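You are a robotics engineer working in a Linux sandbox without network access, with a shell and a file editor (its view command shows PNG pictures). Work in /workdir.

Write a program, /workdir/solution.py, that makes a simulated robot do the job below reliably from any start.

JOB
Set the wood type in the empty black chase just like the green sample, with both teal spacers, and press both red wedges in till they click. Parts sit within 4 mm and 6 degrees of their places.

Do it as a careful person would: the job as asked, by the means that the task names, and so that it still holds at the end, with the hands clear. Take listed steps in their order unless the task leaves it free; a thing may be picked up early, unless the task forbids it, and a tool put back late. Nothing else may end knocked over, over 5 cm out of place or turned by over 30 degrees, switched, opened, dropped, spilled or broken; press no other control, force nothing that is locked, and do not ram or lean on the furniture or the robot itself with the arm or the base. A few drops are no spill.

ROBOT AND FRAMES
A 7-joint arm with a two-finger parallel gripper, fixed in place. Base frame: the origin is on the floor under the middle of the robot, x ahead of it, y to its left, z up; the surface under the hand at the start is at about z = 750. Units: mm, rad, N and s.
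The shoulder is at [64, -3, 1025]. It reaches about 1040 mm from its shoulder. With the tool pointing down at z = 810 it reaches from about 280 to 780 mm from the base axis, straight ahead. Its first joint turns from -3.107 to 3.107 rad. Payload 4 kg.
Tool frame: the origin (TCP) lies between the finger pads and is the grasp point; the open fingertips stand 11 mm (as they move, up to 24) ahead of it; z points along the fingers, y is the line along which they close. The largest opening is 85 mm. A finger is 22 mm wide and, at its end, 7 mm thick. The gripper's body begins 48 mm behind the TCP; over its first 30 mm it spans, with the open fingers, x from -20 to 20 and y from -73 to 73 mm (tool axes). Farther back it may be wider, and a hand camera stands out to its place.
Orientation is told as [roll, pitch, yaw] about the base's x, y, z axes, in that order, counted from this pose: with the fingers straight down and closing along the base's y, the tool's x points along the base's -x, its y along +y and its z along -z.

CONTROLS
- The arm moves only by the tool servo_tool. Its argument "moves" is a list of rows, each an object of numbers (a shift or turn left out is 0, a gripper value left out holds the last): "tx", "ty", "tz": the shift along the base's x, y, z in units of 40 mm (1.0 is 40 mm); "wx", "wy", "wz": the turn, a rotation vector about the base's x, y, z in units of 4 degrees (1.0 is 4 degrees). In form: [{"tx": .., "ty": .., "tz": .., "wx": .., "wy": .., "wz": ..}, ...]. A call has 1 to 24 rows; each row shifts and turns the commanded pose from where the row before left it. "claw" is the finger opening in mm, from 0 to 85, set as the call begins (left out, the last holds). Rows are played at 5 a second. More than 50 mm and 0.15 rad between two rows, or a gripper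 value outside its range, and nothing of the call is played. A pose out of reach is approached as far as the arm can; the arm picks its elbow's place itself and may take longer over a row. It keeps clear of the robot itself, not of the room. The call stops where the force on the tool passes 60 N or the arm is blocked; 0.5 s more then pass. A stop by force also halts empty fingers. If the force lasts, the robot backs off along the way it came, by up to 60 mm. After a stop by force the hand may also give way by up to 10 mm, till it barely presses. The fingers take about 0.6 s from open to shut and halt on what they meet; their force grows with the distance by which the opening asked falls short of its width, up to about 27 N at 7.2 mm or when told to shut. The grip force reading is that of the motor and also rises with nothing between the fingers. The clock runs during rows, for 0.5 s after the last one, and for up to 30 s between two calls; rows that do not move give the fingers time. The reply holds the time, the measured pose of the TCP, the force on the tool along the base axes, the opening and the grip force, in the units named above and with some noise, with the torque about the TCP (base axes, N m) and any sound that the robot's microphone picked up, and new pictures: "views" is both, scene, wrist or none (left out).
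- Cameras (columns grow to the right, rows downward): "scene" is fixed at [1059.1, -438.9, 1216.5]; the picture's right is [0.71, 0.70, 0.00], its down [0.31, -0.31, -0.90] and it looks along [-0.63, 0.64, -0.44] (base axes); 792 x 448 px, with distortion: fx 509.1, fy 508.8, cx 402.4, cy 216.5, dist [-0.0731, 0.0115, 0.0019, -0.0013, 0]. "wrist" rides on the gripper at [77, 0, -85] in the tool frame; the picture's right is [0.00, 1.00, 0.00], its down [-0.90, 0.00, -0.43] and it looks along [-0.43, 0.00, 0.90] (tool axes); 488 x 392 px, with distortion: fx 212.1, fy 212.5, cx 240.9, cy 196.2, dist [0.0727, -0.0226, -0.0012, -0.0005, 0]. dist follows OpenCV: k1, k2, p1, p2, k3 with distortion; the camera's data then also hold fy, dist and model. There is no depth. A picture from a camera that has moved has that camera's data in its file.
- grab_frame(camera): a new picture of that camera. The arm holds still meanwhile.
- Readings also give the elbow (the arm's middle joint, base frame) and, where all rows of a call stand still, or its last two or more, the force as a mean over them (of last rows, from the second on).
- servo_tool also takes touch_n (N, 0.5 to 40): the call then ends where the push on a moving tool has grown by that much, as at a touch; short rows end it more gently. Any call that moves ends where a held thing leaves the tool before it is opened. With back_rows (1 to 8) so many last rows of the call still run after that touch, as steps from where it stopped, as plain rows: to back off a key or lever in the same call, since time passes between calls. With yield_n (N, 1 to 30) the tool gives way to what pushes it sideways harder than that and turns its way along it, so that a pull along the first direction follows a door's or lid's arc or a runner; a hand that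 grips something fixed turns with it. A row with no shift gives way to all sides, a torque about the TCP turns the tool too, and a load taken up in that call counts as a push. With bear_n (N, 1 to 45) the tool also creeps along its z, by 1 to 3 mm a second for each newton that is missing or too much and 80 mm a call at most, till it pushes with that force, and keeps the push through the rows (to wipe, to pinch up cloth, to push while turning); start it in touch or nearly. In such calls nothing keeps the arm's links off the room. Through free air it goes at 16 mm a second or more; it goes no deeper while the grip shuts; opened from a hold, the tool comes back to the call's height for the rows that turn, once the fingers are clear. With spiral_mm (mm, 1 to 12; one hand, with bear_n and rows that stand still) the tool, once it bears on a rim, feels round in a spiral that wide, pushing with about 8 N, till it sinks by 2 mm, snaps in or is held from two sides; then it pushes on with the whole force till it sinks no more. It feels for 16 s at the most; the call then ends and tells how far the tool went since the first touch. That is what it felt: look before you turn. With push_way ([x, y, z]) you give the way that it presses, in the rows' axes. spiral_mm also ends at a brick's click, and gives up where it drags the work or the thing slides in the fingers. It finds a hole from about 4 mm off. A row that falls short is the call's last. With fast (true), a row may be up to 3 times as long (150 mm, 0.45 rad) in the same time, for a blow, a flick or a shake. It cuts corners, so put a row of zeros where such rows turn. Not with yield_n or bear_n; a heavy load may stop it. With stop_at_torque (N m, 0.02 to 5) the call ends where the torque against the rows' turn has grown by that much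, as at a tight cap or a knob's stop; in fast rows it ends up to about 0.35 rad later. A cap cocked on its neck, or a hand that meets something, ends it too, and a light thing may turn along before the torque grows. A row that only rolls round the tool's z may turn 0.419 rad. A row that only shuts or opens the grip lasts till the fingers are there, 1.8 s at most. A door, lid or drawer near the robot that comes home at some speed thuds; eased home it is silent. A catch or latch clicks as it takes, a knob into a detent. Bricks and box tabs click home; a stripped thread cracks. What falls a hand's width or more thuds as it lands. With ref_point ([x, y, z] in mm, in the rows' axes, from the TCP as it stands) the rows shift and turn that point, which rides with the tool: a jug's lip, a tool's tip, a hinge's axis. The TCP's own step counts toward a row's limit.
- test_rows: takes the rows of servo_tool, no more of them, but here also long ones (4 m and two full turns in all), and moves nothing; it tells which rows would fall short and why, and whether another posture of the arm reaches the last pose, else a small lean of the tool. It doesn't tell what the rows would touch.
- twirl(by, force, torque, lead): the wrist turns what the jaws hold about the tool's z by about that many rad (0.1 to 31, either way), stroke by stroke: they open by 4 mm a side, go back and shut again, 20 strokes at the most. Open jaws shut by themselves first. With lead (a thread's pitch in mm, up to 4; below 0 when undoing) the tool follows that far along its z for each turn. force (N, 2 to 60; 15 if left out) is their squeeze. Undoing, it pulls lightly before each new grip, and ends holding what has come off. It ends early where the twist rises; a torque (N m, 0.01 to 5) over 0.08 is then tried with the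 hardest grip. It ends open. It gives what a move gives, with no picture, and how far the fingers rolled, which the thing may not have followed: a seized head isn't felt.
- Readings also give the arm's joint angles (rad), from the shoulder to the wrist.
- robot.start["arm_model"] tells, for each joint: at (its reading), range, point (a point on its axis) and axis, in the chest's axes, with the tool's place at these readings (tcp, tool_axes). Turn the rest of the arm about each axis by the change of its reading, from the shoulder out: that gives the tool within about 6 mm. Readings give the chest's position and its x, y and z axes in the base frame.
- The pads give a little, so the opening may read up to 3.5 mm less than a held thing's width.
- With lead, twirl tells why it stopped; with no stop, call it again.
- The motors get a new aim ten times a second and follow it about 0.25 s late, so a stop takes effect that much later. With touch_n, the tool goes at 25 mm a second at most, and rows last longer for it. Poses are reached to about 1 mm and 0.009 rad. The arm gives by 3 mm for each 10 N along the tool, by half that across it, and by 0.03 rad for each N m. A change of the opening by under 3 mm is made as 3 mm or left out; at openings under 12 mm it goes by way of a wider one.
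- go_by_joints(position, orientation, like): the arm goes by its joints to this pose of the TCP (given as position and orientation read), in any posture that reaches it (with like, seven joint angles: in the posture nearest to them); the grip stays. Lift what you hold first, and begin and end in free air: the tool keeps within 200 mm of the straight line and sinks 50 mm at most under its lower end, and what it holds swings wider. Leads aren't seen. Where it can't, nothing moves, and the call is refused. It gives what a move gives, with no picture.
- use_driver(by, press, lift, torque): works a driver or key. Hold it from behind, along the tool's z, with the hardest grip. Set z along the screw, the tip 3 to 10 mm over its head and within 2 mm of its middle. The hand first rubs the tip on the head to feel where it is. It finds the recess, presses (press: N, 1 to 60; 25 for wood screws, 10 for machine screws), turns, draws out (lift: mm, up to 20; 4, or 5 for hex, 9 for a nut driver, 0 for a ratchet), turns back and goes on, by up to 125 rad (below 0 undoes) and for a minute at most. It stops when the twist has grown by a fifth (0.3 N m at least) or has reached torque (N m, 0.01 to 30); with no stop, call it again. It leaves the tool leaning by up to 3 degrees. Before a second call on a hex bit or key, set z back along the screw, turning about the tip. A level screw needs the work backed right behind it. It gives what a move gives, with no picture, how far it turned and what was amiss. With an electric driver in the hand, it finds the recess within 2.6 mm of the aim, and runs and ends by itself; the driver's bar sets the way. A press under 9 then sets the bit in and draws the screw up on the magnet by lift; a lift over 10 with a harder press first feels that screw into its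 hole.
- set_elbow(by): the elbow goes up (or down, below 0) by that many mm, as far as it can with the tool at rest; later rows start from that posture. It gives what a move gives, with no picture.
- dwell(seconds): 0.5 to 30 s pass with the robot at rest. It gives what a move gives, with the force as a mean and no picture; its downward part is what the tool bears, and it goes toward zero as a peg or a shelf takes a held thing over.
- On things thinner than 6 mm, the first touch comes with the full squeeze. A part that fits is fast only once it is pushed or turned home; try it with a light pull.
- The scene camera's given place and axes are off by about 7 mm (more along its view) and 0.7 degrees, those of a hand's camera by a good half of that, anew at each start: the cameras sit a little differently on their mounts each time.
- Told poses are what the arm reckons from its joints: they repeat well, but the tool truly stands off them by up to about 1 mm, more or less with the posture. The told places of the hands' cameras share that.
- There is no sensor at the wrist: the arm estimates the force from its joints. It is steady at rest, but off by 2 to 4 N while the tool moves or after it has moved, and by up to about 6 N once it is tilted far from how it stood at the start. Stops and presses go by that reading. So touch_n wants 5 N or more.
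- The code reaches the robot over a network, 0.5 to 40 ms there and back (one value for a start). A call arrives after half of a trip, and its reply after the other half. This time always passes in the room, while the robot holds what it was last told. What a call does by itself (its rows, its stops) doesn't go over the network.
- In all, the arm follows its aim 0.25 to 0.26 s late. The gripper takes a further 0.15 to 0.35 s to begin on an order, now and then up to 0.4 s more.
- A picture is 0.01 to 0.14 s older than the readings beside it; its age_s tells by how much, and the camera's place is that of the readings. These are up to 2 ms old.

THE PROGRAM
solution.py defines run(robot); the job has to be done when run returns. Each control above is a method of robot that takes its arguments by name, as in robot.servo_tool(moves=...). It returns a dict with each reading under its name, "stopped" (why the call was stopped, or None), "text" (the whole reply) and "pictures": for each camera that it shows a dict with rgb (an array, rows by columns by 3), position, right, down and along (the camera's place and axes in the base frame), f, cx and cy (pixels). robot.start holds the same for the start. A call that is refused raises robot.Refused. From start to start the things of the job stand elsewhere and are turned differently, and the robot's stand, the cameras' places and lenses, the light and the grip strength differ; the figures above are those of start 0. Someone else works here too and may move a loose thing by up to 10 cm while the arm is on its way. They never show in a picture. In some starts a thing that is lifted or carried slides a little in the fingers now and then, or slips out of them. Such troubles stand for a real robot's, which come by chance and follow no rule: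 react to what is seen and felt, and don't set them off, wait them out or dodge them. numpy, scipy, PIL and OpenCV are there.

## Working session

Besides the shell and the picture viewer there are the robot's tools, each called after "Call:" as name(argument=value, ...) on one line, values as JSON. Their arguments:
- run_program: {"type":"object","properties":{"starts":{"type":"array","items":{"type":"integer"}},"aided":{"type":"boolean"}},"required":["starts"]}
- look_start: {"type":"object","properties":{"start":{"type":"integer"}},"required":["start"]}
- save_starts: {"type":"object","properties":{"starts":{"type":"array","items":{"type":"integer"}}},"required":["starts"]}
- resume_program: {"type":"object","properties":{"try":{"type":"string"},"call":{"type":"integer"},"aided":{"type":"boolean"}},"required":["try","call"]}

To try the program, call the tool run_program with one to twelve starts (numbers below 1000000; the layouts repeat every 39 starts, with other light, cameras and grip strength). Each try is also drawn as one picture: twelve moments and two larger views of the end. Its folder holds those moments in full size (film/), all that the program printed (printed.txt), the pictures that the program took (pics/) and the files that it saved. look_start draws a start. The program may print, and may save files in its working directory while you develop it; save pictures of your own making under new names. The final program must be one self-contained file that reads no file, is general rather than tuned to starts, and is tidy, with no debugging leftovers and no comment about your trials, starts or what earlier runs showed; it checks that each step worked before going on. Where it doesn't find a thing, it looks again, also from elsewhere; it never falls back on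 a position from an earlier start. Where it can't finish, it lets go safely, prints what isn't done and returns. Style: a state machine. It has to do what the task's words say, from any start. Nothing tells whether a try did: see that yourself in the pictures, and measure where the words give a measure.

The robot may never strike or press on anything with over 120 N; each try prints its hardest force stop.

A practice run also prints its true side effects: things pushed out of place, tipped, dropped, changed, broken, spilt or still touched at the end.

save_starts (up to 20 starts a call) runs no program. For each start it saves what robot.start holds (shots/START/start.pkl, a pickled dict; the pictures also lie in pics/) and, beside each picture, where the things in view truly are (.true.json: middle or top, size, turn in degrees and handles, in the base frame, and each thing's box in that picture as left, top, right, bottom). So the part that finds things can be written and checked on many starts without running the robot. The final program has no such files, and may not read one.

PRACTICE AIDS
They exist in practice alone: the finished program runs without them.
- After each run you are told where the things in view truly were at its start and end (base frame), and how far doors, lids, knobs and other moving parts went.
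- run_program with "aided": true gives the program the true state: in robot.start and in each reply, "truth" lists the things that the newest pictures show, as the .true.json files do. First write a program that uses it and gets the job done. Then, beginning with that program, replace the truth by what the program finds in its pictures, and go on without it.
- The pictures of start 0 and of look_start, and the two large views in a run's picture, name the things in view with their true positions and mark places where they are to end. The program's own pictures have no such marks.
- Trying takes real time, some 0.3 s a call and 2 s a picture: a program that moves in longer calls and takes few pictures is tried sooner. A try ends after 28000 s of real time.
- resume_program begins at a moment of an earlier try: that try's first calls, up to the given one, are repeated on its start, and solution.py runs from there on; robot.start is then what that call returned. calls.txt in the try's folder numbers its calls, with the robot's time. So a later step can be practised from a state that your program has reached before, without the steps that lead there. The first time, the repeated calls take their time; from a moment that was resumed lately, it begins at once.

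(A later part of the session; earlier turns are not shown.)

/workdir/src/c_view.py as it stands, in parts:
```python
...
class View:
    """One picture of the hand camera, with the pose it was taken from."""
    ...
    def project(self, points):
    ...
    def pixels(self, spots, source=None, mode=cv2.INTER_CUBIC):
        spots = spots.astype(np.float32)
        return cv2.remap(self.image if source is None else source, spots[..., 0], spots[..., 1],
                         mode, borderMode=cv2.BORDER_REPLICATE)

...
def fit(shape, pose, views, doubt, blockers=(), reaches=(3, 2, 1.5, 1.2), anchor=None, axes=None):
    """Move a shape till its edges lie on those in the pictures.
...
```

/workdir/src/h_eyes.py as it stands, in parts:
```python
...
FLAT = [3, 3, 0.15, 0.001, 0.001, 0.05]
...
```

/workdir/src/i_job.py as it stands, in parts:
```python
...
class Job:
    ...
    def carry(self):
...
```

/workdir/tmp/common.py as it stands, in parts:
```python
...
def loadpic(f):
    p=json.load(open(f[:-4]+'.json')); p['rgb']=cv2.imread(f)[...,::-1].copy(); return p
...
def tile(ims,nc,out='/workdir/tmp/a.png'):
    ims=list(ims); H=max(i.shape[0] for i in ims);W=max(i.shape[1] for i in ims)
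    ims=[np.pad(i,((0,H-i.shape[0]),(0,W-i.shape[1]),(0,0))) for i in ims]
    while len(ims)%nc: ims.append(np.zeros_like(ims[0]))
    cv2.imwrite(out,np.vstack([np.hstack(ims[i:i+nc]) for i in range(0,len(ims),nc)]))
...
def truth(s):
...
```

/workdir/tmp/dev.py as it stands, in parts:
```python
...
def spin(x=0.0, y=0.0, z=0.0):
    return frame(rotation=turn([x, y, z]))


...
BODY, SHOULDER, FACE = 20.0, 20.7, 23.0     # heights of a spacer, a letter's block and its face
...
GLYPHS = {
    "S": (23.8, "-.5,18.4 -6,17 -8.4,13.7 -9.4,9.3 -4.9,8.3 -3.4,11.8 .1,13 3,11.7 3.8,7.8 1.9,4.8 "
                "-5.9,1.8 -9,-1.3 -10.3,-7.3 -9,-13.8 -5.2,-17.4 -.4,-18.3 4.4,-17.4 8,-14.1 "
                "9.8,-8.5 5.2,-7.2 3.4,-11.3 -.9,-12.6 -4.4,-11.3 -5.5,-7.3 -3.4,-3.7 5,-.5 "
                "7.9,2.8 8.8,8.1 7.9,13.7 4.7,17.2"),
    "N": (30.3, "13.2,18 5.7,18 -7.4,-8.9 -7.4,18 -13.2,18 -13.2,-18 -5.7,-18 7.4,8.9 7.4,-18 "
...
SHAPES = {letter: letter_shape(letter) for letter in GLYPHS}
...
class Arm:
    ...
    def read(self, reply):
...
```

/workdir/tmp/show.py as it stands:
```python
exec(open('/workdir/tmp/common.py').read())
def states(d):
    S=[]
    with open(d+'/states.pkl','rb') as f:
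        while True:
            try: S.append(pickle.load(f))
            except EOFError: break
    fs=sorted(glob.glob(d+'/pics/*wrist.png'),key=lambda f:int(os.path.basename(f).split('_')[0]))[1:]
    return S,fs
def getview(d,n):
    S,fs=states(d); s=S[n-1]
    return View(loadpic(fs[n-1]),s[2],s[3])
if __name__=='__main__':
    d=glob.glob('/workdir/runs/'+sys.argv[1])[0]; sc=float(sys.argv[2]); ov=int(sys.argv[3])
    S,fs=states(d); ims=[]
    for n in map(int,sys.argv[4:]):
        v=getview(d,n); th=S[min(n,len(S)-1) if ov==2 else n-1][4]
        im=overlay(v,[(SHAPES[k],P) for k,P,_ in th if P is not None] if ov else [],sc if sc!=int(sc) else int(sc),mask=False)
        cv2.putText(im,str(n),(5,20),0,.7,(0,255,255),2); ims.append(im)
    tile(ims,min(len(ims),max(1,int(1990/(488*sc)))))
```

Call:
run_program(starts=[107,110,112,114,115,116,117,118,119,120,121,122])

```text
start 107: the program ran to its end; ended at 749 s after 372 calls; force stops 0; side effects: none; picture: runs/023_start107/film.png
truly, at the start (base frame, mm): black chase middle [558.0, 195.0, 758.0], turned -45.0 degrees; letter d block middle [228.0, 401.0, 762.0], turned 30.0 degrees; letter g block middle [191.0, 461.0, 762.0], turned 121.0 degrees; letter s block middle [216.0, 271.0, 762.0], turned 36.0 degrees; letter a block middle [463.0, 128.0, 762.0], turned 28.0 degrees; letter n block middle [329.0, 422.0, 762.0], turned 59.0 degrees; letter e block middle [354.0, 283.0, 762.0], turned -160.0 degrees; letter r block middle [319.0, 231.0, 762.0], turned 39.0 degrees; spacing block middle [558.0, 43.0, 760.0], turned 80.0 degrees; spacing stick middle [699.0, -139.0, 760.0], turned -30.0 degrees; red wedge middle [651.0, 5.0, 756.0], turned -153.0 degrees; red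 wedge middle [562.0, -36.0, 756.0], turned 63.0 degrees
truly, at the end (base frame, mm): black chase middle [558.0, 195.0, 758.0], turned -45.0 degrees; letter d block middle [557.0, 217.0, 767.0], turned -45.0 degrees; letter g block middle [618.0, 156.0, 767.0], turned -45.0 degrees; letter s block middle [502.0, 271.0, 767.0], turned -45.0 degrees; letter a block middle [596.0, 177.0, 767.0], turned -45.0 degrees; letter n block middle [521.0, 252.0, 767.0], turned 135.0 degrees; letter e block middle [539.0, 234.0, 767.0], turned -45.0 degrees; letter r block middle [575.0, 198.0, 767.0], turned -45.0 degrees; spacing block middle [635.0, 138.0, 765.0], turned -45.0 degrees; spacing stick middle [549.0, 185.0, 765.0], turned 135.0 degrees; red wedge middle [577.0, 137.0, 767.0], turned -45.0 degrees; red wedge middle [499.0, 214.0, 767.0], turned -45.0 degrees; wooden paste brush middle [558.0, 361.0, 758.0], turned -43.0 degrees; grey cover board middle [668.0, 386.0, 754.0], turned -42.0 degrees; red flat brush middle [724.0, 215.0, 758.0], turned -41.0 degrees; cream cover board middle [788.0, 275.0, 754.0], turned -42.0 degrees
truly, parts that move: right table drawer slides from 0 (shut) to 320 (open) mm: 0 at the start, 0 to 0 on the way, 0 at the end; left table drawer slides from 0 (shut) to 320 (open) mm: 0 at the start, 0 to 0 on the way, 0 at the end; rust orange flap turns from 0 (shut) to 180 (open) degrees: 0 at the start, 0 to 0 on the way, 0 at the end; wide green page turns from 156 (shut) to 15 (open) degrees: 15 at the start, 15 to 15 on the way, 15 at the end; magenta doily page turns from 155 (shut) to 13 (open) degrees: 13.3 at the start, 13.3 to 13.3 on the way, 13.3 at the end; title page turns from 154 (shut) to 12 (open) degrees: 11.5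 at the start, 11.5 to 11.5 on the way, 11.5 at the end; journal front cover turns from 90 (shut) to 0 (open) degrees: 88.7 at the start, 88.7 to 88.7 on the way, 88.7 at the end; cream journal page turns from 89 (shut) to 5 (open) degrees: 88.9 at the start, 88.9 to 88.9 on the way, 88.9 at the end
Done.

start 110: the program ran to its end; ended at 857 s after 413 calls; force stops 0; side effects: none; picture: runs/023_start110/film.png
truly, at the start (base frame, mm): black chase middle [553.0, 171.0, 758.0], turned -45.0 degrees; letter d block middle [395.0, 286.0, 762.0], turned 90.0 degrees; letter g block middle [469.0, 116.0, 762.0], turned -5.0 degrees; letter s block middle [546.0, 303.0, 762.0], turned 136.0 degrees; letter a block middle [344.0, 499.0, 763.0], turned -89.0 degrees; letter n block middle [348.0, 346.0, 762.0], turned 131.0 degrees; letter e block middle [277.0, 305.0, 762.0], turned -169.0 degrees; letter r block middle [342.0, 169.0, 762.0], turned 92.0 degrees; spacing block middle [733.0, 32.0, 760.0], turned 136.0 degrees; spacing stick middle [593.0, -66.0, 760.0], turned 122.0 degrees; red wedge middle [666.0, 43.0, 756.0], turned 73.0 degrees; red wedge middle [630.0, 210.0, 756.0], turned -59.0 degrees; green sample chase middle [868.0, -143.0, 776.0], turned -45.0 degrees
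truly, at the end (base frame, mm): black chase middle [553.0, 171.0, 758.0], turned -45.0 degrees; letter d block middle [551.0, 193.0, 767.0], turned -45.0 degrees; letter g block middle [613.0, 131.0, 767.0], turned -45.0 degrees; letter s block middle [497.0, 247.0, 767.0], turned -45.0 degrees; letter a block middle [591.0, 153.0, 767.0], turned -45.0 degrees; letter n block middle [516.0, 228.0, 767.0], turned -45.0 degrees; letter e block middle [534.0, 210.0, 767.0], turned -45.0 degrees; letter r block middle [570.0, 174.0, 767.0], turned -45.0 degrees; spacing block middle [630.0, 114.0, 765.0], turned -45.0 degrees; spacing stick middle [543.0, 161.0, 765.0], turned 135.0 degrees; red wedge middle [572.0, 113.0, 767.0], turned -45.0 degrees; red wedge middle [494.0, 190.0, 767.0], turned -45.0 degrees; wooden paste brush middle [570.0, 360.0, 758.0], turned -42.0 degrees; red flat brush middle [737.0, 217.0, 758.0], turned -40.0 degrees; grey cover board middle [679.0, 386.0, 754.0], turned -41.0 degrees; cream cover board middle [801.0, 277.0, 754.0], turned -41.0 degrees
truly, parts that move: right table drawer slides from 0 (shut) to 320 (open) mm: 0 at the start, 0 to 0 on the way, 0 at the end; wide green page turns from 156 (shut) to 15 (open) degrees: 15 at the start, 15 to 15 on the way, 15 at the end; magenta doily page turns from 155 (shut) to 13 (open) degrees: 13.3 at the start, 13.3 to 13.3 on the way, 13.3 at the end; journal front cover turns from 90 (shut) to 0 (open) degrees: 88.7 at the start, 88.7 to 88.7 on the way, 88.7 at the end; cream journal page turns from 89 (shut) to 5 (open) degrees: 88.9 at the start, 88.9 to 88.9 on the way, 88.9 at the end; lilac journal page turns from 89 (shut) to 7 (open) degrees: 89.2 at the start, 89.2 to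 89.2 on the way, 89.2 at the end
Done.

start 112: the program ran to its end; ended at 756 s after 372 calls; force stops 0; side effects: none; picture: runs/023_start112/film.png
truly, at the start (base frame, mm): black chase middle [614.0, 311.0, 758.0], turned 25.0 degrees; letter d block middle [490.0, 570.0, 762.0], turned 109.0 degrees; letter g block middle [439.0, 490.0, 762.0], turned 91.0 degrees; letter s block middle [282.0, 544.0, 762.0], turned -55.0 degrees; letter a block middle [584.0, 482.0, 762.0], turned -151.0 degrees; letter n block middle [280.0, 636.0, 762.0], turned -100.0 degrees; letter e block middle [383.0, 541.0, 762.0], turned -32.0 degrees; letter r block middle [449.0, 396.0, 762.0], turned -70.0 degrees; spacing block middle [696.0, 186.0, 760.0], turned 163.0 degrees; spacing stick middle [794.0, 10.0, 760.0], turned 142.0 degrees; red wedge middle [644.0, 126.0, 756.0], turned 142.0 degrees; red wedge middle [774.0, 288.0, 756.0], turned 168.0 degrees
truly, at the end (base frame, mm): black chase middle [614.0, 312.0, 758.0], turned 25.0 degrees; letter d block middle [593.0, 317.0, 767.0], turned 25.0 degrees; letter g block middle [671.0, 354.0, 767.0], turned 25.0 degrees; letter s block middle [523.0, 285.0, 767.0], turned 25.0 degrees; letter a block middle [643.0, 341.0, 767.0], turned 25.0 degrees; letter n block middle [548.0, 296.0, 767.0], turned -155.0 degrees; letter e block middle [571.0, 307.0, 767.0], turned 25.0 degrees; letter r block middle [617.0, 329.0, 767.0], turned 25.0 degrees; spacing block middle [692.0, 364.0, 765.0], turned -155.0 degrees; spacing stick middle [619.0, 299.0, 765.0], turned 25.0 degrees; red wedge middle [675.0, 310.0, 767.0], turned -155.0 degrees; red wedge middle [576.0, 263.0, 767.0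], turned 24.0 degrees; red flat brush middle [830.0, 392.0, 758.0], turned -41.0 degrees; wooden paste brush middle [664.0, 537.0, 758.0], turned -43.0 degrees; cream cover board middle [894.0, 452.0, 754.0], turned -42.0 degrees; grey cover board middle [774.0, 562.0, 754.0], turned -42.0 degrees
truly, parts that move: right table drawer slides from 0 (shut) to 320 (open) mm: 0 at the start, 0 to 0 on the way, 0 at the end
Done.

start 114: the program ran to its end; ended at 790 s after 375 calls; force stops 0; side effects: none; picture: runs/023_start114/film.png
truly, at the start (base frame, mm): black chase middle [571.0, 168.0, 758.0], turned 144.0 degrees; letter d block middle [276.0, 460.0, 762.0], turned -55.0 degrees; letter g block middle [315.0, 555.0, 763.0], turned -124.0 degrees; letter s block middle [455.0, 351.0, 762.0], turned 81.0 degrees; letter a block middle [504.0, 86.0, 762.0], turned 27.0 degrees; letter n block middle [276.0, 350.0, 762.0], turned -104.0 degrees; letter e block middle [379.0, 402.0, 762.0], turned 5.0 degrees; letter r block middle [326.0, 177.0, 762.0], turned -21.0 degrees; spacing block middle [580.0, 22.0, 760.0], turned 41.0 degrees; spacing stick middle [588.0, -75.0, 760.0], turned -30.0 degrees; red wedge middle [676.0, -24.0, 756.0], turned 154.0 degrees; red wedge middle [730.0, 78.0, 756.0], turned 102.0 degrees
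truly, at the end (base frame, mm): black chase middle [571.0, 168.0, 758.0], turned 144.0 degrees; letter d block middle [576.0, 147.0, 767.0], turned 144.0 degrees; letter g block middle [507.0, 199.0, 767.0], turned 144.0 degrees; letter s block middle [638.0, 102.0, 767.0], turned 144.0 degrees; letter a block middle [531.0, 181.0, 767.0], turned 144.0 degrees; letter n block middle [616.0, 118.0, 767.0], turned 144.0 degrees; letter e block middle [596.0, 133.0, 767.0], turned 144.0 degrees; letter r block middle [554.0, 163.0, 767.0], turned 144.0 degrees; spacing block middle [487.0, 213.0, 765.0], turned -36.0 degrees; spacing stick middle [579.0, 180.0, 765.0], turned -36.0 degrees; red wedge middle [543.0, 224.0, 767.0], turned 144.0 degrees; red wedge middle [632.0, 158.0, 767.0], turned -37.0 degrees; red flat brush middle [707.0, 252.0, 758.0], turned -42.0 degrees; wooden paste brush middle [543.0, 399.0, 758.0], turned -44.0 degrees; cream cover board middle [772.0, 311.0, 754.0], turned -43.0 degrees; grey cover board middle [653.0, 423.0, 754.0], turned -43.0 degrees
truly, parts that move: right table drawer slides from 0 (shut) to 320 (open) mm: 0 at the start, 0 to 0 on the way, 0 at the end; left table drawer slides from 0 (shut) to 320 (open) mm: 0 at the start, 0 to 0 on the way, 0 at the end
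carry: the arm did not get there (stopped in row 24: the held thing left the tool; the commanded pose is now the measured one)
Done.

start 115: the program ran to its end; ended at 1034 s after 486 calls; force stops 0; side effects: none; picture: runs/023_start115/film.png
truly, at the start (base frame, mm): black chase middle [553.0, 313.0, 758.0], turned -45.0 degrees; letter d block middle [193.0, 566.0, 762.0], turned -47.0 degrees; letter g block middle [415.0, 311.0, 762.0], turned 83.0 degrees; letter s block middle [682.0, 316.0, 762.0], turned 32.0 degrees; letter a block middle [199.0, 464.0, 762.0], turned 18.0 degrees; letter n block middle [330.0, 651.0, 764.0], turned -167.0 degrees; letter e block middle [358.0, 444.0, 762.0], turned -108.0 degrees; letter r block middle [335.0, 511.0, 762.0], turned 72.0 degrees; spacing block middle [563.0, 84.0, 760.0], turned -136.0 degrees; spacing stick middle [682.0, -1.0, 760.0], turned -42.0 degrees; red wedge middle [718.0, 152.0, 756.0], turned -37.0 degrees; red wedge middle [508.0, 176.0, 756.0], turned -110.0 degrees; wooden paste brush middle [558.0, 502.0, 758.0], turned -43.0 degrees; bone folder middle [431.0, 644.0, 756.0], turned -37.0 degrees; blue glued book block middle [101.0, 681.0, 786.0], turned 48.0 degrees; rust glued book block middle [99.0, 679.0, 762.0], turned 45.0 degrees
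truly, at the end (base frame, mm): black chase middle [553.0, 313.0, 758.0], turned -45.0 degrees; letter d block middle [551.0, 334.0, 767.0], turned -45.0 degrees; letter g block middle [612.0, 273.0, 767.0], turned -45.0 degrees; letter s block middle [497.0, 389.0, 767.0], turned -45.0 degrees; letter a block middle [591.0, 295.0, 767.0], turned -45.0 degrees; letter n block middle [516.0, 369.0, 767.0], turned -45.0 degrees; letter e block middle [534.0, 351.0, 767.0], turned -45.0 degrees; letter r block middle [570.0, 315.0, 767.0], turned -45.0 degrees; spacing block middle [629.0, 256.0, 765.0], turned 135.0 degrees; spacing stick middle [543.0, 303.0, 765.0], turned 135.0 degrees; red wedge middle [494.0, 332.0, 767.0], turned -45.0 degrees; red wedge middle [572.0, 254.0, 767.0], turned -44.0 degrees; red flat brush middle [724.0, 357.0, 758.0], turned -41.0 degrees; wooden paste brush middle [558.0, 502.0, 758.0], turned -43.0 degrees; cream cover board middle [788.0, 416.0, 754.0], turned -42.0 degrees; grey cover board middle [668.0, 527.0, 754.0], turned -42.0 degrees
truly, parts that move: right table drawer slides from 0 (shut) to 320 (open) mm: 0 at the start, 0 to 0 on the way, 0 at the end; left table drawer slides from 0 (shut) to 320 (open) mm: 0 at the start, 0 to 0 on the way, 0 at the end
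insert: the block lies badly in the jaws
insert: the block lies badly in the jaws
carry: the arm did not get there (stopped in row 18: the held thing left the tool; the commanded pose is now the measured one)
Done.

start 116: the program ran to its end; ended at 698 s after 346 calls; force stops 0; side effects: none; picture: runs/023_start116/film.png
truly, at the start (base frame, mm): black chase middle [659.0, 207.0, 758.0], turned -45.0 degrees; letter d block middle [569.0, 423.0, 763.0], turned 1.0 degrees; letter g block middle [444.0, 447.0, 762.0], turned -96.0 degrees; letter s block middle [485.0, 163.0, 762.0], turned 161.0 degrees; letter a block middle [487.0, 351.0, 762.0], turned -108.0 degrees; letter n block middle [379.0, 371.0, 762.0], turned 30.0 degrees; letter e block middle [374.0, 270.0, 762.0], turned -113.0 degrees; letter r block middle [449.0, 291.0, 762.0], turned 150.0 degrees; spacing block middle [789.0, 216.0, 760.0], turned 77.0 degrees; spacing stick middle [599.0, 75.0, 760.0], turned -14.0 degrees; red wedge middle [752.0, -76.0, 756.0], turned -166.0 degrees; red wedge middle [828.0, 128.0, 756.0], turned -156.0 degrees; blue glued book block middle [207.0, 575.0, 786.0], turned 48.0 degrees; rust glued book block middle [205.0, 573.0, 762.0], turned 45.0 degrees; rubber stamp middle [360.0, 637.0, 789.0], turned -45.0 degrees; bone folder middle [550.0, 537.0, 756.0], turned -38.0 degrees
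truly, at the end (base frame, mm): black chase middle [659.0, 207.0, 758.0], turned -45.0 degrees; letter d block middle [657.0, 228.0, 767.0], turned -45.0 degrees; letter g block middle [718.0, 167.0, 767.0], turned -45.0 degrees; letter s block middle [603.0, 283.0, 767.0], turned -45.0 degrees; letter a block middle [697.0, 189.0, 767.0], turned -45.0 degrees; letter n block middle [622.0, 264.0, 767.0], turned -45.0 degrees; letter e block middle [640.0, 245.0, 767.0], turned -45.0 degrees; letter r block middle [676.0, 209.0, 767.0], turned -45.0 degrees; spacing block middle [735.0, 151.0, 765.0], turned -45.0 degrees; spacing stick middle [649.0, 197.0, 765.0], turned 135.0 degrees; red wedge middle [678.0, 148.0, 767.0], turned -45.0 degrees; red wedge middle [600.0, 226.0, 767.0], turned -46.0 degrees; red flat brush middle [841.0, 247.0, 758.0], turned -42.0 degrees; wooden paste brush middle [676.0, 394.0, 758.0], turned -44.0 degrees; cream cover board middle [906.0, 306.0, 754.0], turned -43.0 degrees; grey cover board middle [787.0, 418.0, 754.0], turned -43.0 degrees
Done.

start 117: the program ran to its end; ended at 741 s after 367 calls; force stops 0; side effects: none; picture: runs/023_start117/film.png
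truly, at the start (base frame, mm): black chase middle [567.0, 219.0, 758.0], turned -65.0 degrees; letter d block middle [348.0, 232.0, 762.0], turned 7.0 degrees; letter g block middle [437.0, 418.0, 762.0], turned -22.0 degrees; letter s block middle [250.0, 353.0, 762.0], turned -121.0 degrees; letter a block middle [269.0, 417.0, 762.0], turned 111.0 degrees; letter n block middle [204.0, 538.0, 762.0], turned 126.0 degrees; letter e block middle [333.0, 343.0, 762.0], turned -50.0 degrees; letter r block middle [406.0, 327.0, 762.0], turned 109.0 degrees; spacing block middle [554.0, 47.0, 760.0], turned 173.0 degrees; spacing stick middle [663.0, -56.0, 760.0], turned -52.0 degrees; red wedge middle [464.0, 154.0, 756.0], turned 149.0 degrees; red wedge middle [791.0, 121.0, 756.0], turned 115.0 degrees; blue glued book block middle [101.0, 610.0, 786.0], turned 48.0 degrees; rust glued book block middle [99.0, 608.0, 762.0], turned 45.0 degrees; rubber stamp middle [255.0, 672.0, 789.0], turned -45.0 degrees; bone folder middle [431.0, 573.0, 756.0], turned -37.0 degrees
truly, at the end (base frame, mm): black chase middle [567.0, 219.0, 758.0], turned -65.0 degrees; letter d block middle [572.0, 239.0, 767.0], turned -65.0 degrees; letter g block middle [609.0, 161.0, 767.0], turned -65.0 degrees; letter s block middle [539.0, 309.0, 767.0], turned -65.0 degrees; letter a block middle [596.0, 189.0, 767.0], turned -65.0 degrees; letter n block middle [551.0, 285.0, 767.0], turned -65.0 degrees; letter e block middle [562.0, 261.0, 767.0], turned -65.0 degrees; letter r block middle [584.0, 215.0, 767.0], turned -65.0 degrees; spacing block middle [619.0, 140.0, 765.0], turned -65.0 degrees; spacing stick middle [554.0, 213.0, 765.0], turned 115.0 degrees; red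 wedge middle [565.0, 157.0, 767.0], turned -65.0 degrees; red wedge middle [518.0, 256.0, 767.0], turned -65.0 degrees; red flat brush middle [724.0, 286.0, 758.0], turned -41.0 degrees; wooden paste brush middle [558.0, 431.0, 758.0], turned -43.0 degrees; cream cover board middle [788.0, 346.0, 754.0], turned -42.0 degrees; grey cover board middle [668.0, 456.0, 754.0], turned -42.0 degrees
insert: the block lies badly in the jaws
insert: the block lies badly in the jaws
Done.

start 118: the program ran to its end; ended at 852 s after 424 calls; force stops 0; side effects: none; picture: runs/023_start118/film.png
truly, at the start (base frame, mm): black chase middle [682.0, 207.0, 758.0], turned -43.0 degrees; letter d block middle [465.0, 451.0, 762.0], turned -144.0 degrees; letter g block middle [543.0, 331.0, 762.0], turned 45.0 degrees; letter s block middle [373.0, 399.0, 762.0], turned 173.0 degrees; letter a block middle [446.0, 367.0, 762.0], turned -167.0 degrees; letter n block middle [401.0, 313.0, 762.0], turned 58.0 degrees; letter e block middle [473.0, 293.0, 762.0], turned -155.0 degrees; letter r block middle [565.0, 103.0, 762.0], turned -115.0 degrees; spacing block middle [507.0, 153.0, 760.0], turned 6.0 degrees; spacing stick middle [705.0, 2.0, 760.0], turned -42.0 degrees; red wedge middle [798.0, 23.0, 756.0], turned 139.0 degrees; red wedge middle [572.0, 169.0, 756.0], turned 125.0 degrees; wooden paste brush middle [664.0, 396.0, 758.0], turned -43.0 degrees; bone folder middle [537.0, 538.0, 756.0], turned -37.0 degrees; paste dish middle [665.0, 509.0, 762.0], turned -45.0 degrees; grey cover board middle [774.0, 421.0, 754.0], turned -42.0 degrees
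truly, at the end (base frame, mm): black chase middle [682.0, 207.0, 758.0], turned -43.0 degrees; letter d block middle [680.0, 228.0, 767.0], turned -43.0 degrees; letter g block middle [743.0, 169.0, 767.0], turned -43.0 degrees; letter s block middle [624.0, 281.0, 767.0], turned -43.0 degrees; letter a block middle [721.0, 190.0, 767.0], turned -43.0 degrees; letter n block middle [644.0, 262.0, 767.0], turned -43.0 degrees; letter e block middle [662.0, 245.0, 767.0], turned -43.0 degrees; letter r block middle [700.0, 210.0, 767.0], turned -43.0 degrees; spacing block middle [761.0, 152.0, 765.0], turned 137.0 degrees; spacing stick middle [673.0, 196.0, 765.0], turned -43.0 degrees; red wedge middle [623.0, 224.0, 767.0], turned -43.0 degrees; red wedge middle [704.0, 149.0, 767.0], turned -43.0 degrees; red flat brush middle [830.0, 251.0, 758.0], turned -41.0 degrees; wooden paste brush middle [664.0, 396.0, 758.0], turned -43.0 degrees; cream cover board middle [894.0, 310.0, 754.0], turned -42.0 degrees; grey cover board middle [774.0, 421.0, 754.0], turned -42.0 degrees
truly, parts that move: journal front cover turns from 90 (shut) to 0 (open) degrees: 88.7 at the start, 88.7 to 88.7 on the way, 88.7 at the end
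Done.

start 119: the program ran to its end; ended at 848 s after 409 calls; force stops 0; side effects: none; picture: runs/023_start119/film.png
truly, at the start (base frame, mm): black chase middle [574.0, 278.0, 758.0], turned -63.0 degrees; letter d block middle [486.0, 422.0, 762.0], turned -34.0 degrees; letter g block middle [361.0, 368.0, 762.0], turned -29.0 degrees; letter s block middle [285.0, 518.0, 762.0], turned -111.0 degrees; letter a block middle [300.0, 388.0, 762.0], turned -132.0 degrees; letter n block middle [194.0, 613.0, 762.0], turned 4.0 degrees; letter e block middle [415.0, 237.0, 762.0], turned 170.0 degrees; letter r block middle [206.0, 436.0, 762.0], turned -152.0 degrees; spacing block middle [845.0, 156.0, 760.0], turned 130.0 degrees; spacing stick middle [713.0, -26.0, 760.0], turned 108.0 degrees; red wedge middle [475.0, 194.0, 756.0], turned 145.0 degrees; red wedge middle [750.0, 136.0, 756.0], turned -173.0 degrees
truly, at the end (base frame, mm): black chase middle [574.0, 278.0, 758.0], turned -63.0 degrees; letter d block middle [580.0, 299.0, 767.0], turned -63.0 degrees; letter g block middle [619.0, 222.0, 767.0], turned -63.0 degrees; letter s block middle [545.0, 367.0, 767.0], turned -63.0 degrees; letter a block middle [605.0, 249.0, 767.0], turned -63.0 degrees; letter n block middle [557.0, 343.0, 767.0], turned -63.0 degrees; letter e block middle [569.0, 320.0, 767.0], turned -63.0 degrees; letter r block middle [592.0, 275.0, 767.0], turned -63.0 degrees; spacing block middle [629.0, 200.0, 765.0], turned -63.0 degrees; spacing stick middle [562.0, 271.0, 765.0], turned 117.0 degrees; red wedge middle [574.0, 216.0, 767.0], turned -63.0 degrees; red wedge middle [525.0, 314.0, 767.0], turned -64.0 degrees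; red flat brush middle [724.0, 357.0, 758.0], turned -41.0 degrees; wooden paste brush middle [558.0, 502.0, 758.0], turned -43.0 degrees; cream cover board middle [788.0, 417.0, 754.0], turned -42.0 degrees; grey cover board middle [668.0, 527.0, 754.0], turned -42.0 degrees
truly, parts that move: right table drawer slides from 0 (shut) to 320 (open) mm: 0 at the start, 0 to 0 on the way, 0 at the end; punch lever turns from 0 (shut) to 13 (open) degrees: -0 at the start, -0 to -0 on the way, -0 at the end
set_down: the wedge did not get down to the table
Done.

start 120: the program ran to its end; ended at 670 s after 339 calls; force stops 0; side effects: none; picture: runs/023_start120/film.png
truly, at the start (base frame, mm): black chase middle [616.0, 310.0, 758.0], turned -45.0 degrees; letter d block middle [253.0, 587.0, 762.0], turned -116.0 degrees; letter g block middle [445.0, 564.0, 762.0], turned -16.0 degrees; letter s block middle [509.0, 484.0, 762.0], turned 146.0 degrees; letter a block middle [744.0, 325.0, 762.0], turned -99.0 degrees; letter n block middle [431.0, 409.0, 762.0], turned 13.0 degrees; letter e block middle [385.0, 623.0, 762.0], turned -79.0 degrees; letter r block middle [407.0, 507.0, 762.0], turned -102.0 degrees; spacing block middle [481.0, 310.0, 760.0], turned 22.0 degrees; spacing stick middle [749.0, 28.0, 760.0], turned -39.0 degrees; red wedge middle [715.0, 180.0, 756.0], turned 36.0 degrees; red wedge middle [635.0, 151.0, 756.0], turned 179.0 degrees; blue glued book block middle [172.0, 681.0, 786.0], turned 48.0 degrees; rust glued book block middle [169.0, 679.0, 762.0], turned 45.0 degrees; rubber stamp middle [325.0, 743.0, 789.0], turned -45.0 degrees
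truly, at the end (base frame, mm): black chase middle [616.0, 310.0, 758.0], turned -45.0 degrees; letter d block middle [615.0, 332.0, 767.0], turned -45.0 degrees; letter g block middle [676.0, 271.0, 767.0], turned -45.0 degrees; letter s block middle [560.0, 386.0, 767.0], turned -45.0 degrees; letter a block middle [654.0, 292.0, 767.0], turned -45.0 degrees; letter n block middle [579.0, 367.0, 767.0], turned -45.0 degrees; letter e block middle [597.0, 349.0, 767.0], turned -45.0 degrees; letter r block middle [634.0, 313.0, 767.0], turned -45.0 degrees; spacing block middle [693.0, 254.0, 765.0], turned 135.0 degrees; spacing stick middle [607.0, 300.0, 765.0], turned 135.0 degrees; red wedge middle [558.0, 329.0, 767.0], turned -44.0 degrees; red wedge middle [636.0, 252.0, 767.0], turned -45.0 degrees; red flat brush middle [795.0, 357.0, 758.0], turned -41.0 degrees; wooden paste brush middle [629.0, 502.0, 758.0], turned -43.0 degrees; cream cover board middle [859.0, 417.0, 754.0], turned -42.0 degrees; grey cover board middle [739.0, 527.0, 754.0], turned -42.0 degrees
truly, parts that move: punch lever turns from 0 (shut) to 13 (open) degrees: -0 at the start, -0 to -0 on the way, -0 at the end
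Done.

start 121: the program ran to its end; ended at 827 s after 408 calls; force stops 0; side effects: none; picture: runs/023_start121/film.png
truly, at the start (base frame, mm): black chase middle [491.0, 314.0, 758.0], turned 170.0 degrees; letter d block middle [401.0, 519.0, 762.0], turned 128.0 degrees; letter g block middle [382.0, 449.0, 762.0], turned -60.0 degrees; letter s block middle [327.0, 392.0, 762.0], turned 89.0 degrees; letter a block middle [279.0, 571.0, 762.0], turned -178.0 degrees; letter n block middle [190.0, 624.0, 762.0], turned -16.0 degrees; letter e block middle [331.0, 652.0, 764.0], turned 119.0 degrees; letter r block middle [240.0, 396.0, 762.0], turned -51.0 degrees; spacing block middle [664.0, 213.0, 760.0], turned 178.0 degrees; spacing stick middle [693.0, -11.0, 760.0], turned -67.0 degrees; red wedge middle [771.0, 149.0, 756.0], turned 45.0 degrees; red wedge middle [611.0, 150.0, 756.0], turned 44.0 degrees; green sample chase middle [868.0, -2.0, 776.0], turned -45.0 degrees
truly, at the end (base frame, mm): black chase middle [491.0, 314.0, 758.0], turned 169.0 degrees; letter d block middle [505.0, 297.0, 767.0], turned 169.0 degrees; letter g block middle [420.0, 313.0, 767.0], turned 169.0 degrees; letter s block middle [581.0, 283.0, 767.0], turned 169.0 degrees; letter a block middle [450.0, 308.0, 767.0], turned 170.0 degrees; letter n block middle [554.0, 288.0, 767.0], turned 169.0 degrees; letter e block middle [529.0, 293.0, 767.0], turned 169.0 degrees; letter r block middle [479.0, 302.0, 767.0], turned 169.0 degrees; spacing block middle [397.0, 317.0, 765.0], turned 170.0 degrees; spacing stick middle [494.0, 328.0, 765.0], turned -10.0 degrees; red wedge middle [442.0, 352.0, 767.0], turned -11.0 degrees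; red wedge middle [551.0, 332.0, 767.0], turned -11.0 degrees; wooden paste brush middle [558.0, 502.0, 758.0], turned -43.0 degrees; left table drawer middle [373.0, 515.0, 658.0], slid to 0.0 (shut 0.0, open 320.0); red flat brush middle [724.0, 357.0, 758.0], turned -41.0 degrees; grey cover board middle [668.0, 527.0, 754.0], turned -42.0 degrees
truly, parts that move: right table drawer slides from 0 (shut) to 320 (open) mm: 0 at the start, 0 to 0 on the way, 0 at the end; left table drawer slides from 0 (shut) to 320 (open) mm: 0 at the start, 0 to 0 on the way, 0 at the end
carry: the arm did not get there (stopped in row 21: the held thing left the tool; the commanded pose is now the measured one)
insert: the E lies badly in the jaws
insert: the E lies badly in the jaws
Done.

start 122: the program ran to its end; ended at 654 s after 326 calls; force stops 0; side effects: none; picture: runs/023_start122/film.png
truly, at the start (base frame, mm): black chase middle [580.0, 264.0, 758.0], turned -46.0 degrees; letter d block middle [362.0, 362.0, 762.0], turned -63.0 degrees; letter g block middle [455.0, 199.0, 762.0], turned 103.0 degrees; letter s block middle [350.0, 586.0, 762.0], turned 55.0 degrees; letter a block middle [182.0, 474.0, 762.0], turned 55.0 degrees; letter n block middle [456.0, 448.0, 762.0], turned 156.0 degrees; letter e block middle [254.0, 533.0, 762.0], turned 134.0 degrees; letter r block middle [418.0, 505.0, 762.0], turned 108.0 degrees; spacing block middle [703.0, 284.0, 760.0], turned -171.0 degrees; spacing stick middle [671.0, -24.0, 760.0], turned 147.0 degrees; red wedge middle [746.0, 175.0, 756.0], turned -133.0 degrees; red wedge middle [568.0, 84.0, 756.0], turned 170.0 degrees; wooden paste brush middle [594.0, 467.0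, 758.0], turned -43.0 degrees; red flat brush middle [760.0, 321.0, 758.0], turned -41.0 degrees; grey cover board middle [704.0, 491.0, 754.0], turned -42.0 degrees; left table drawer middle [409.0, 479.0, 658.0], slid to 0.0 (shut 0.0, open 320.0)
truly, at the end (base frame, mm): black chase middle [580.0, 264.0, 758.0], turned -46.0 degrees; letter d block middle [579.0, 285.0, 767.0], turned -46.0 degrees; letter g block middle [639.0, 223.0, 767.0], turned -46.0 degrees; letter s block middle [525.0, 340.0, 767.0], turned -46.0 degrees; letter a block middle [618.0, 245.0, 767.0], turned -46.0 degrees; letter n block middle [544.0, 321.0, 767.0], turned -46.0 degrees; letter e block middle [562.0, 302.0, 767.0], turned -46.0 degrees; letter r block middle [598.0, 266.0, 767.0], turned -46.0 degrees; spacing block middle [656.0, 206.0, 765.0], turned -46.0 degrees; spacing stick middle [570.0, 254.0, 765.0], turned -46.0 degrees; red wedge middle [599.0, 205.0, 767.0], turned -46.0 degrees; red wedge middle [522.0, 283.0, 767.0], turned -46.0 degrees; red flat brush middle [760.0, 321.0, 758.0], turned -41.0 degrees; wooden paste brush middle [594.0, 467.0, 758.0], turned -43.0 degrees; cream cover board middle [824.0, 381.0, 754.0], turned -42.0 degrees; grey cover board middle [704.0, 491.0, 754.0], turned -42.0 degrees
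truly, parts that move: left table drawer slides from 0 (shut) to 320 (open) mm: 0 at the start, 0 to 0 on the way, 0 at the end; right table drawer slides from 0 (shut) to 320 (open) mm: 0 at the start, 0 to 0 on the way, 0 at the end
Done.
```

```bash
cd /workdir; for s in 115 117; do echo "#### $s"; awk '/== locate block/{p=1} /== locate stick/{p=0} p' runs/023_start$s/debug.txt | grep -v '^snap\|^measure\|^spot\|^chase' | cut -c1-170; done; echo "#### 119"; grep -B14 -A14 TROUBLE runs/023_start119/debug.txt | grep -v '^snap' | cut -c1-200; echo "### 121"; awk '/== locate E/{p=1} /== locate D/{p=0} p' runs/023_start121/debug.txt | grep -v '^snap\|^measure\|^spot\|^chase\|^ hunt' | cut -c1-170
```

```text
#### 115
== locate block
== plan_step block
plan 0.50 True 58.00 [-7.5 0.0 34.0 0.0 0.0 180.0] [631.2 257.9 754.7 0.1 -0.1 135.2]
== approach block
== grip block
grip 42.00 [0.3 -0.2 -0.1 0.1 0.2 -0.2] [0.5 -1.1 1.3]
== carry block
carry at 39.10 4.80
== inspect block
in_hand block 0.96 0.93 134 [-3.4 -0.2 5.1 -0.1 -1.1 -0.2]
== insert block
drop 5.16
TROUBLE the block lies badly in the jaws 
== recover block
== carry block
carry at 10.12 4.65
== inspect block
in_hand block 0.98 0.96 134 [0.2 -0.1 -0.4 -0.2 0.9 -0.2]
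== insert block
drop 5.58
TROUBLE the block lies badly in the jaws 
== recover block
== carry block
carry at 5.02 19.13
== inspect block
in_hand block 0.93 0.80 134 [1.3 -0.2 0.3 0.1 -0.1 0.1]
== set_down block
set_down [-1.3 0.6 -1.7 0.0 0.0 -0.0] None [-0.8 -1.4 1.0]
== choose block
== review block
seat S 0.55 [0.2 -0.4 0.2 0.1 -0.0 0.0]
seat N 0.59 [-0.3 -0.3 -0.1 0.4 0.2 0.1]
seat E 0.56 [-0.1 -0.4 0.2 0.1 -0.0 -0.3]
seat D 1.09 [-0.2 -0.4 -0.1 0.2 -0.4 -1.1]
seat R 1.04 [-0.6 -0.3 0.2 0.1 -0.0 -0.7]
seat A 0.90 [-0.8 -0.3 0.2 0.1 0.0 0.1]
seat G 0.97 [0.7 -0.4 0.2 0.1 -0.0 0.3]
== choose block
== locate block
== plan_step block
plan 0.50 True 58.00 [7.5 0.0 34.0 0.0 0.0 0.0] [631.8 256.9 754.8 -0.1 0.0 -45.1]
== approach block
== grip block
grip 42.00 [0.1 -0.4 0.9 0.2 -0.1 -0.1] [2.1 0.8 1.1]
== carry block
carry at 41.01 4.10
== inspect block
in_hand block 0.90 0.93 134 [-1.3 0.0 0.2 -0.0 -1.4 -0.2]
== insert block
drop 1.51
leg [3.3 -2.5 14.1 0.1 0.2 0.1] [-0.2 -0.0 0.4] None [0.1 -1.9 2.6]
leg [0.3 -2.6 13.5 0.0 -0.3 0.1] [-0.1 -0.1 0.9] None [0.3 -1.4 1.6]
leg [1.2 -3.2 1.8 0.0 -0.3 0.1] [-0.3 -0.7 -0.4] None [-0.2 -1.1 1.6]
leg [0.1 -0.1 2.3 0.0 0.2 0.0] [-0.2 -0.1 -0.8] None [-0.5 -1.7 1.9]
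== verify block
seat block 1.29 [-0.6 -1.0 -0.4 -0.1 -0.0 0.1]
== choose block
== review block
seat S 0.52 [-0.2 -0.3 -0.2 -0.1 -0.1 0.3]
seat N 0.85 [-0.4 -0.4 -0.1 -0.1 -0.1 0.5]
seat E 0.41 [-0.1 -0.2 -0.1 -0.1 -0.1 0.3]
seat D 0.98 [-0.5 -0.6 -0.1 -0.1 -0.1 -0.5]
seat R 0.79 [-0.6 -0.2 0.0 -0.1 -0.1 -0.3]
seat A 0.88 [-0.7 -0.2 0.0 -0.1 -0.1 0.2]
seat G 1.08 [-0.8 -0.3 0.1 -0.1 -0.1 -0.6]
seat block 1.21 [-0.6 -1.0 0.2 -0.1 -0.1 -0.1]
== choose block
#### 117
== locate block
== plan_step block
plan 0.30 True 58.00 [4.5 0.0 34.0 0.0 0.0 0.0] [620.3 138.8 754.1 0.2 -0.1 -64.5]
== approach block
== grip block
grip 42.20 [0.5 -0.4 0.8 -0.1 -0.1 0.1] [-1.6 1.8 -0.2]
== carry block
carry at 40.82 3.96
== inspect block
in_hand block 0.97 0.91 134 [-2.6 0.4 0.4 -0.1 0.0 0.0]
== insert block
drop 10.69
TROUBLE the block lies badly in the jaws 
== recover block
== carry block
carry at 5.94 5.23
== inspect block
in_hand block 0.98 0.92 134 [-0.2 0.3 0.2 -0.1 -0.9 -0.0]
== insert block
drop 10.29
TROUBLE the block lies badly in the jaws 
== recover block
== carry block
carry at 6.94 20.17
== inspect block
in_hand block 0.99 0.95 134 [1.2 -1.3 2.4 0.2 1.6 -0.1]
== set_down block
set_down [0.5 0.8 -0.8 0.1 0.1 -0.2] None [-0.3 1.5 1.5]
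== choose block
== review block
seat S 0.41 [0.2 -0.2 0.1 0.0 -0.1 0.2]
seat N 0.53 [-0.2 -0.4 0.2 0.0 -0.1 0.1]
seat E 0.75 [0.0 -0.3 0.2 -0.0 -0.1 1.3]
seat D 0.81 [-0.5 -0.3 0.2 -0.0 -0.1 -0.4]
seat R 1.07 [-0.7 -0.4 0.3 0.0 -0.1 -0.6]
seat A 0.87 [-0.6 -0.5 0.3 0.0 -0.1 -0.0]
seat G 1.05 [-0.8 -0.3 0.3 0.0 -0.1 -0.3]
== choose block
== locate block
== plan_step block
plan 0.40 True 58.00 [6.0 0.0 34.0 0.0 0.0 0.0] [620.5 139.6 754.6 0.0 0.1 -64.7]
== approach block
== grip block
grip 42.20 [0.4 0.4 -0.0 -0.2 -0.3 -0.2] [-1.4 1.3 1.6]
== carry block
carry at 40.23 4.14
== inspect block
in_hand block 0.90 0.92 134 [-2.3 0.3 0.4 -0.1 -0.7 0.0]
== insert block
drop 1.16
leg [2.6 -3.3 15.1 0.0 0.0 -0.0] [-0.1 -0.8 -0.6] None [-0.6 0.8 0.0]
leg [0.0 -1.7 13.8 0.0 0.0 -0.0] [-0.1 0.7 0.7] None [-0.6 0.1 0.1]
leg [0.1 -2.3 0.5 0.0 0.2 -0.0] [0.5 0.2 0.7] None [-1.3 -0.5 -0.7]
leg [0.4 -0.6 2.0 0.0 0.2 -0.0] [-0.5 -0.7 -0.8] None [-1.4 0.6 -1.0]
== verify block
seat block 1.77 [-1.4 -0.3 1.0 -0.1 -0.1 0.1]
== choose block
== review block
seat S 0.31 [-0.0 -0.1 -0.2 0.0 -0.1 0.2]
seat N 0.57 [-0.3 -0.2 -0.2 0.0 -0.1 0.3]
seat E 0.29 [-0.1 -0.2 -0.2 0.0 -0.1 0.0]
seat D 0.68 [-0.4 -0.2 -0.2 0.0 -0.1 0.3]
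seat R 1.09 [-0.6 -0.2 -0.1 0.0 -0.1 -1.0]
seat A 0.66 [-0.4 -0.3 -0.1 0.0 -0.1 -0.2]
seat G 1.08 [-0.7 -0.3 -0.0 0.0 -0.1 -0.8]
seat block 1.44 [-0.9 -0.6 -0.0 0.0 -0.1 -0.8]
== choose block
#### 119
plan -2.69 False 55.74 [0.0 20.8 25.1 -39.0 39.0 83.8] [641.7 68.6 750.0 -0.0 -0.0 -165.0]
== approach wedge
measure wedge 4 flat sup 0.92 0.93 555 worst 0.86 col 1.00 d [0.1 -0.1 0.0 0.0 0.1 0.0]
== grip wedge
grip 39.90 [0.2 -0.3 0.5 -0.1 -0.1 -0.1] [1.9 2.1 -0.1]
== carry wedge
carry at 35.19 13.79
== inspect wedge
in_hand wedge 0.91 0.81 159 [1.2 -0.0 2.6 -0.1 1.7 -0.0]
== set_down wedge
REPLY stopped in row 5: the held thing left the tool; the commanded pose is now the measured one None t 531.90 [646.3 47.6 784.3] 28.80
set_down [1.1 -1.7 8.2 -0.6 -0.0 -0.2] None [2.6 2.2 1.2]
TROUBLE the wedge did not get down to the table 
== recover wedge
chase 1.00 255 [-0.2 0.2 -0.2 0.0 -0.0 -0.1]
== seek wedge
chase 0.84 330 [-0.7 0.5 0.2 0.1 0.2 -0.0]
measure wedge 4 flat sup 0.86 0.89 109 worst 0.00 col 0.00 d [9.3 -0.2 0.0 -0.1 -0.1 -0.0]
seat wedge inf False
 hunt 0.95 worth 0.54 sup 0.88 looks 0.92 [646.3 47.1 755.7] [0.0 1.0 0.0] 0.54 18.02
 hunt 0.88 worth 0.56 sup 0.89 looks 0.95 [646.5 46.4 755.7] [-0.0 1.0 -0.0] 10.18 -162.10
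 hunt 0.88 worth 0.54 sup 0.88 looks 0.92 [646.3 47.1 755.7] [0.0 1.0 0.0] 0.59 18.00
### 121
== locate E
== plan_step E
ends E [(0.984, 186), None]
plan 0.50 True 58.00 [4.5 0.0 34.0 0.0 0.0 0.0] [528.9 291.6 755.0 0.1 0.2 169.6]
== approach E
== grip E
grip 42.40 [0.9 -0.1 -0.2 -0.2 -0.0 -0.0] [1.2 0.7 1.0]
== carry E
carry at 39.88 4.05
== inspect E
in_hand E 0.79 1.00 240 [-2.8 1.4 -1.2 1.6 -1.0 -1.6]
== insert E
drop 11.87
TROUBLE the E lies badly in the jaws 
== recover E
== carry E
carry at 3.01 4.83
== inspect E
in_hand E 0.84 1.00 240 [0.0 -0.1 0.0 0.6 -0.4 0.0]
== insert E
drop 12.03
TROUBLE the E lies badly in the jaws 
== recover E
== carry E
carry at 5.36 18.84
== inspect E
in_hand E 0.92 1.00 240 [0.1 -1.7 -0.4 0.7 0.3 0.5]
== set_down E
set_down [-0.6 -0.2 0.5 -0.2 0.2 -0.3] None [1.5 -0.5 2.3]
== choose E
== review E
seat S 0.54 [0.0 -0.5 0.0 -0.3 -0.0 -0.3]
seat N 0.46 [0.0 -0.3 0.1 -0.3 -0.0 -0.5]
== choose E
== locate E
== plan_step E
ends E [(0.978, 186), None]
plan 0.27 True 58.00 [4.5 0.0 34.0 0.0 0.0 0.0] [528.4 291.7 754.9 -0.0 0.4 169.6]
== approach E
== grip E
grip 42.00 [-0.3 -0.5 -0.6 0.0 -0.1 -0.1] [0.4 0.1 1.5]
== carry E
carry at 39.47 3.99
== inspect E
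in_hand E 0.90 1.00 240 [-0.9 1.1 1.6 0.1 -0.0 0.0]
== insert E
drop 0
leg [2.7 -2.6 0.8 0.0 -0.3 0.2] [0.0 -0.2 0.1] None [1.6 0.1 -0.7]
leg [0.4 -0.4 0.7 -0.1 0.1 -0.2] [-0.4 -0.3 0.4] None [1.0 1.6 -0.8]
== verify E
seat E 0.61 [-0.3 -0.4 0.1 0.0 -0.2 0.1]
== choose E
```

```bash
cd /workdir && cat > tmp/nasym.py <<'EOF'
exec(open('/workdir/tmp/show.py').read().split("if __name__")[0])
import re
K=sys.argv[1]
acc=[];sides={k:[] for k in range(4)}
h=GLYPHS[K][0]/2
for d in sorted(glob.glob('/workdir/runs/02[023]_*')):
    if not os.path.exists(d+'/states.pkl'): continue
    s=int(d.split('start')[1]); T=dict(truth(s))[K]
    L=open(d+'/debug.txt').read().split('\n'); S,fs=states(d)
    i=next((i for i,l in enumerate(L) if l.startswith('== approach '+K)),None)
    if i is None: continue
    n=int(L[i+1].split()[1]); P=[P for k,P,_ in S[n][4] if k==K][0]
    P=[P for k,P,_ in S[n-1][4] if k==K][0]
    if norm(P[:2,3]-T[:2,3])>8: continue
    v=View(loadpic(fs[n-1]),S[n-1][2],S[n-1][3])
    f=fit(SHAPES[K],P,[v],FLAT); P=f.pose
    if f.support<0.7: continue
    if P[:3,0]@T[:3,0]<0: P=P@spin(z=np.pi)
    xs=np.arange(-17,17.01,0.1); ys=np.arange(23,-23.01,-0.1)
    g=np.stack([*np.meshgrid(xs,ys),np.full((len(ys),len(xs)),FACE)],-1)
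    im=v.pixels(v.project(carry(P,g)))
    g[...,2]=SHOULDER
    im2=v.pixels(v.project(carry(P,g)))
    acc.append((im/im.mean()*110,im2/im2.mean()*110,(inv(P)@np.r_[v.eye,1])[:3]))
print(len(acc),[int(a[2][0]>0) for a in acc])
A=[np.mean([a[0] for a in acc if (a[2][0]>0)==b],0) for b in (0,1)]
M=(A[0]+A[1])/2
ims=[A[0],A[1],M,M[::-1,::-1],128+3*(M-M[::-1,::-1])]+[a[1] for a in acc[:10]]
tile([i.clip(0,255).astype(np.uint8)[...,::-1] for i in ims],5)
EOF
python3 tmp/nasym.py N
```

```text
28 [0, 1, 1, 1, 1, 1, 0, 0, 1, 1, 0, 0, 0, 1, 0, 0, 1, 1, 0, 0, 0, 1, 0, 1, 0, 1, 1, 0]
```

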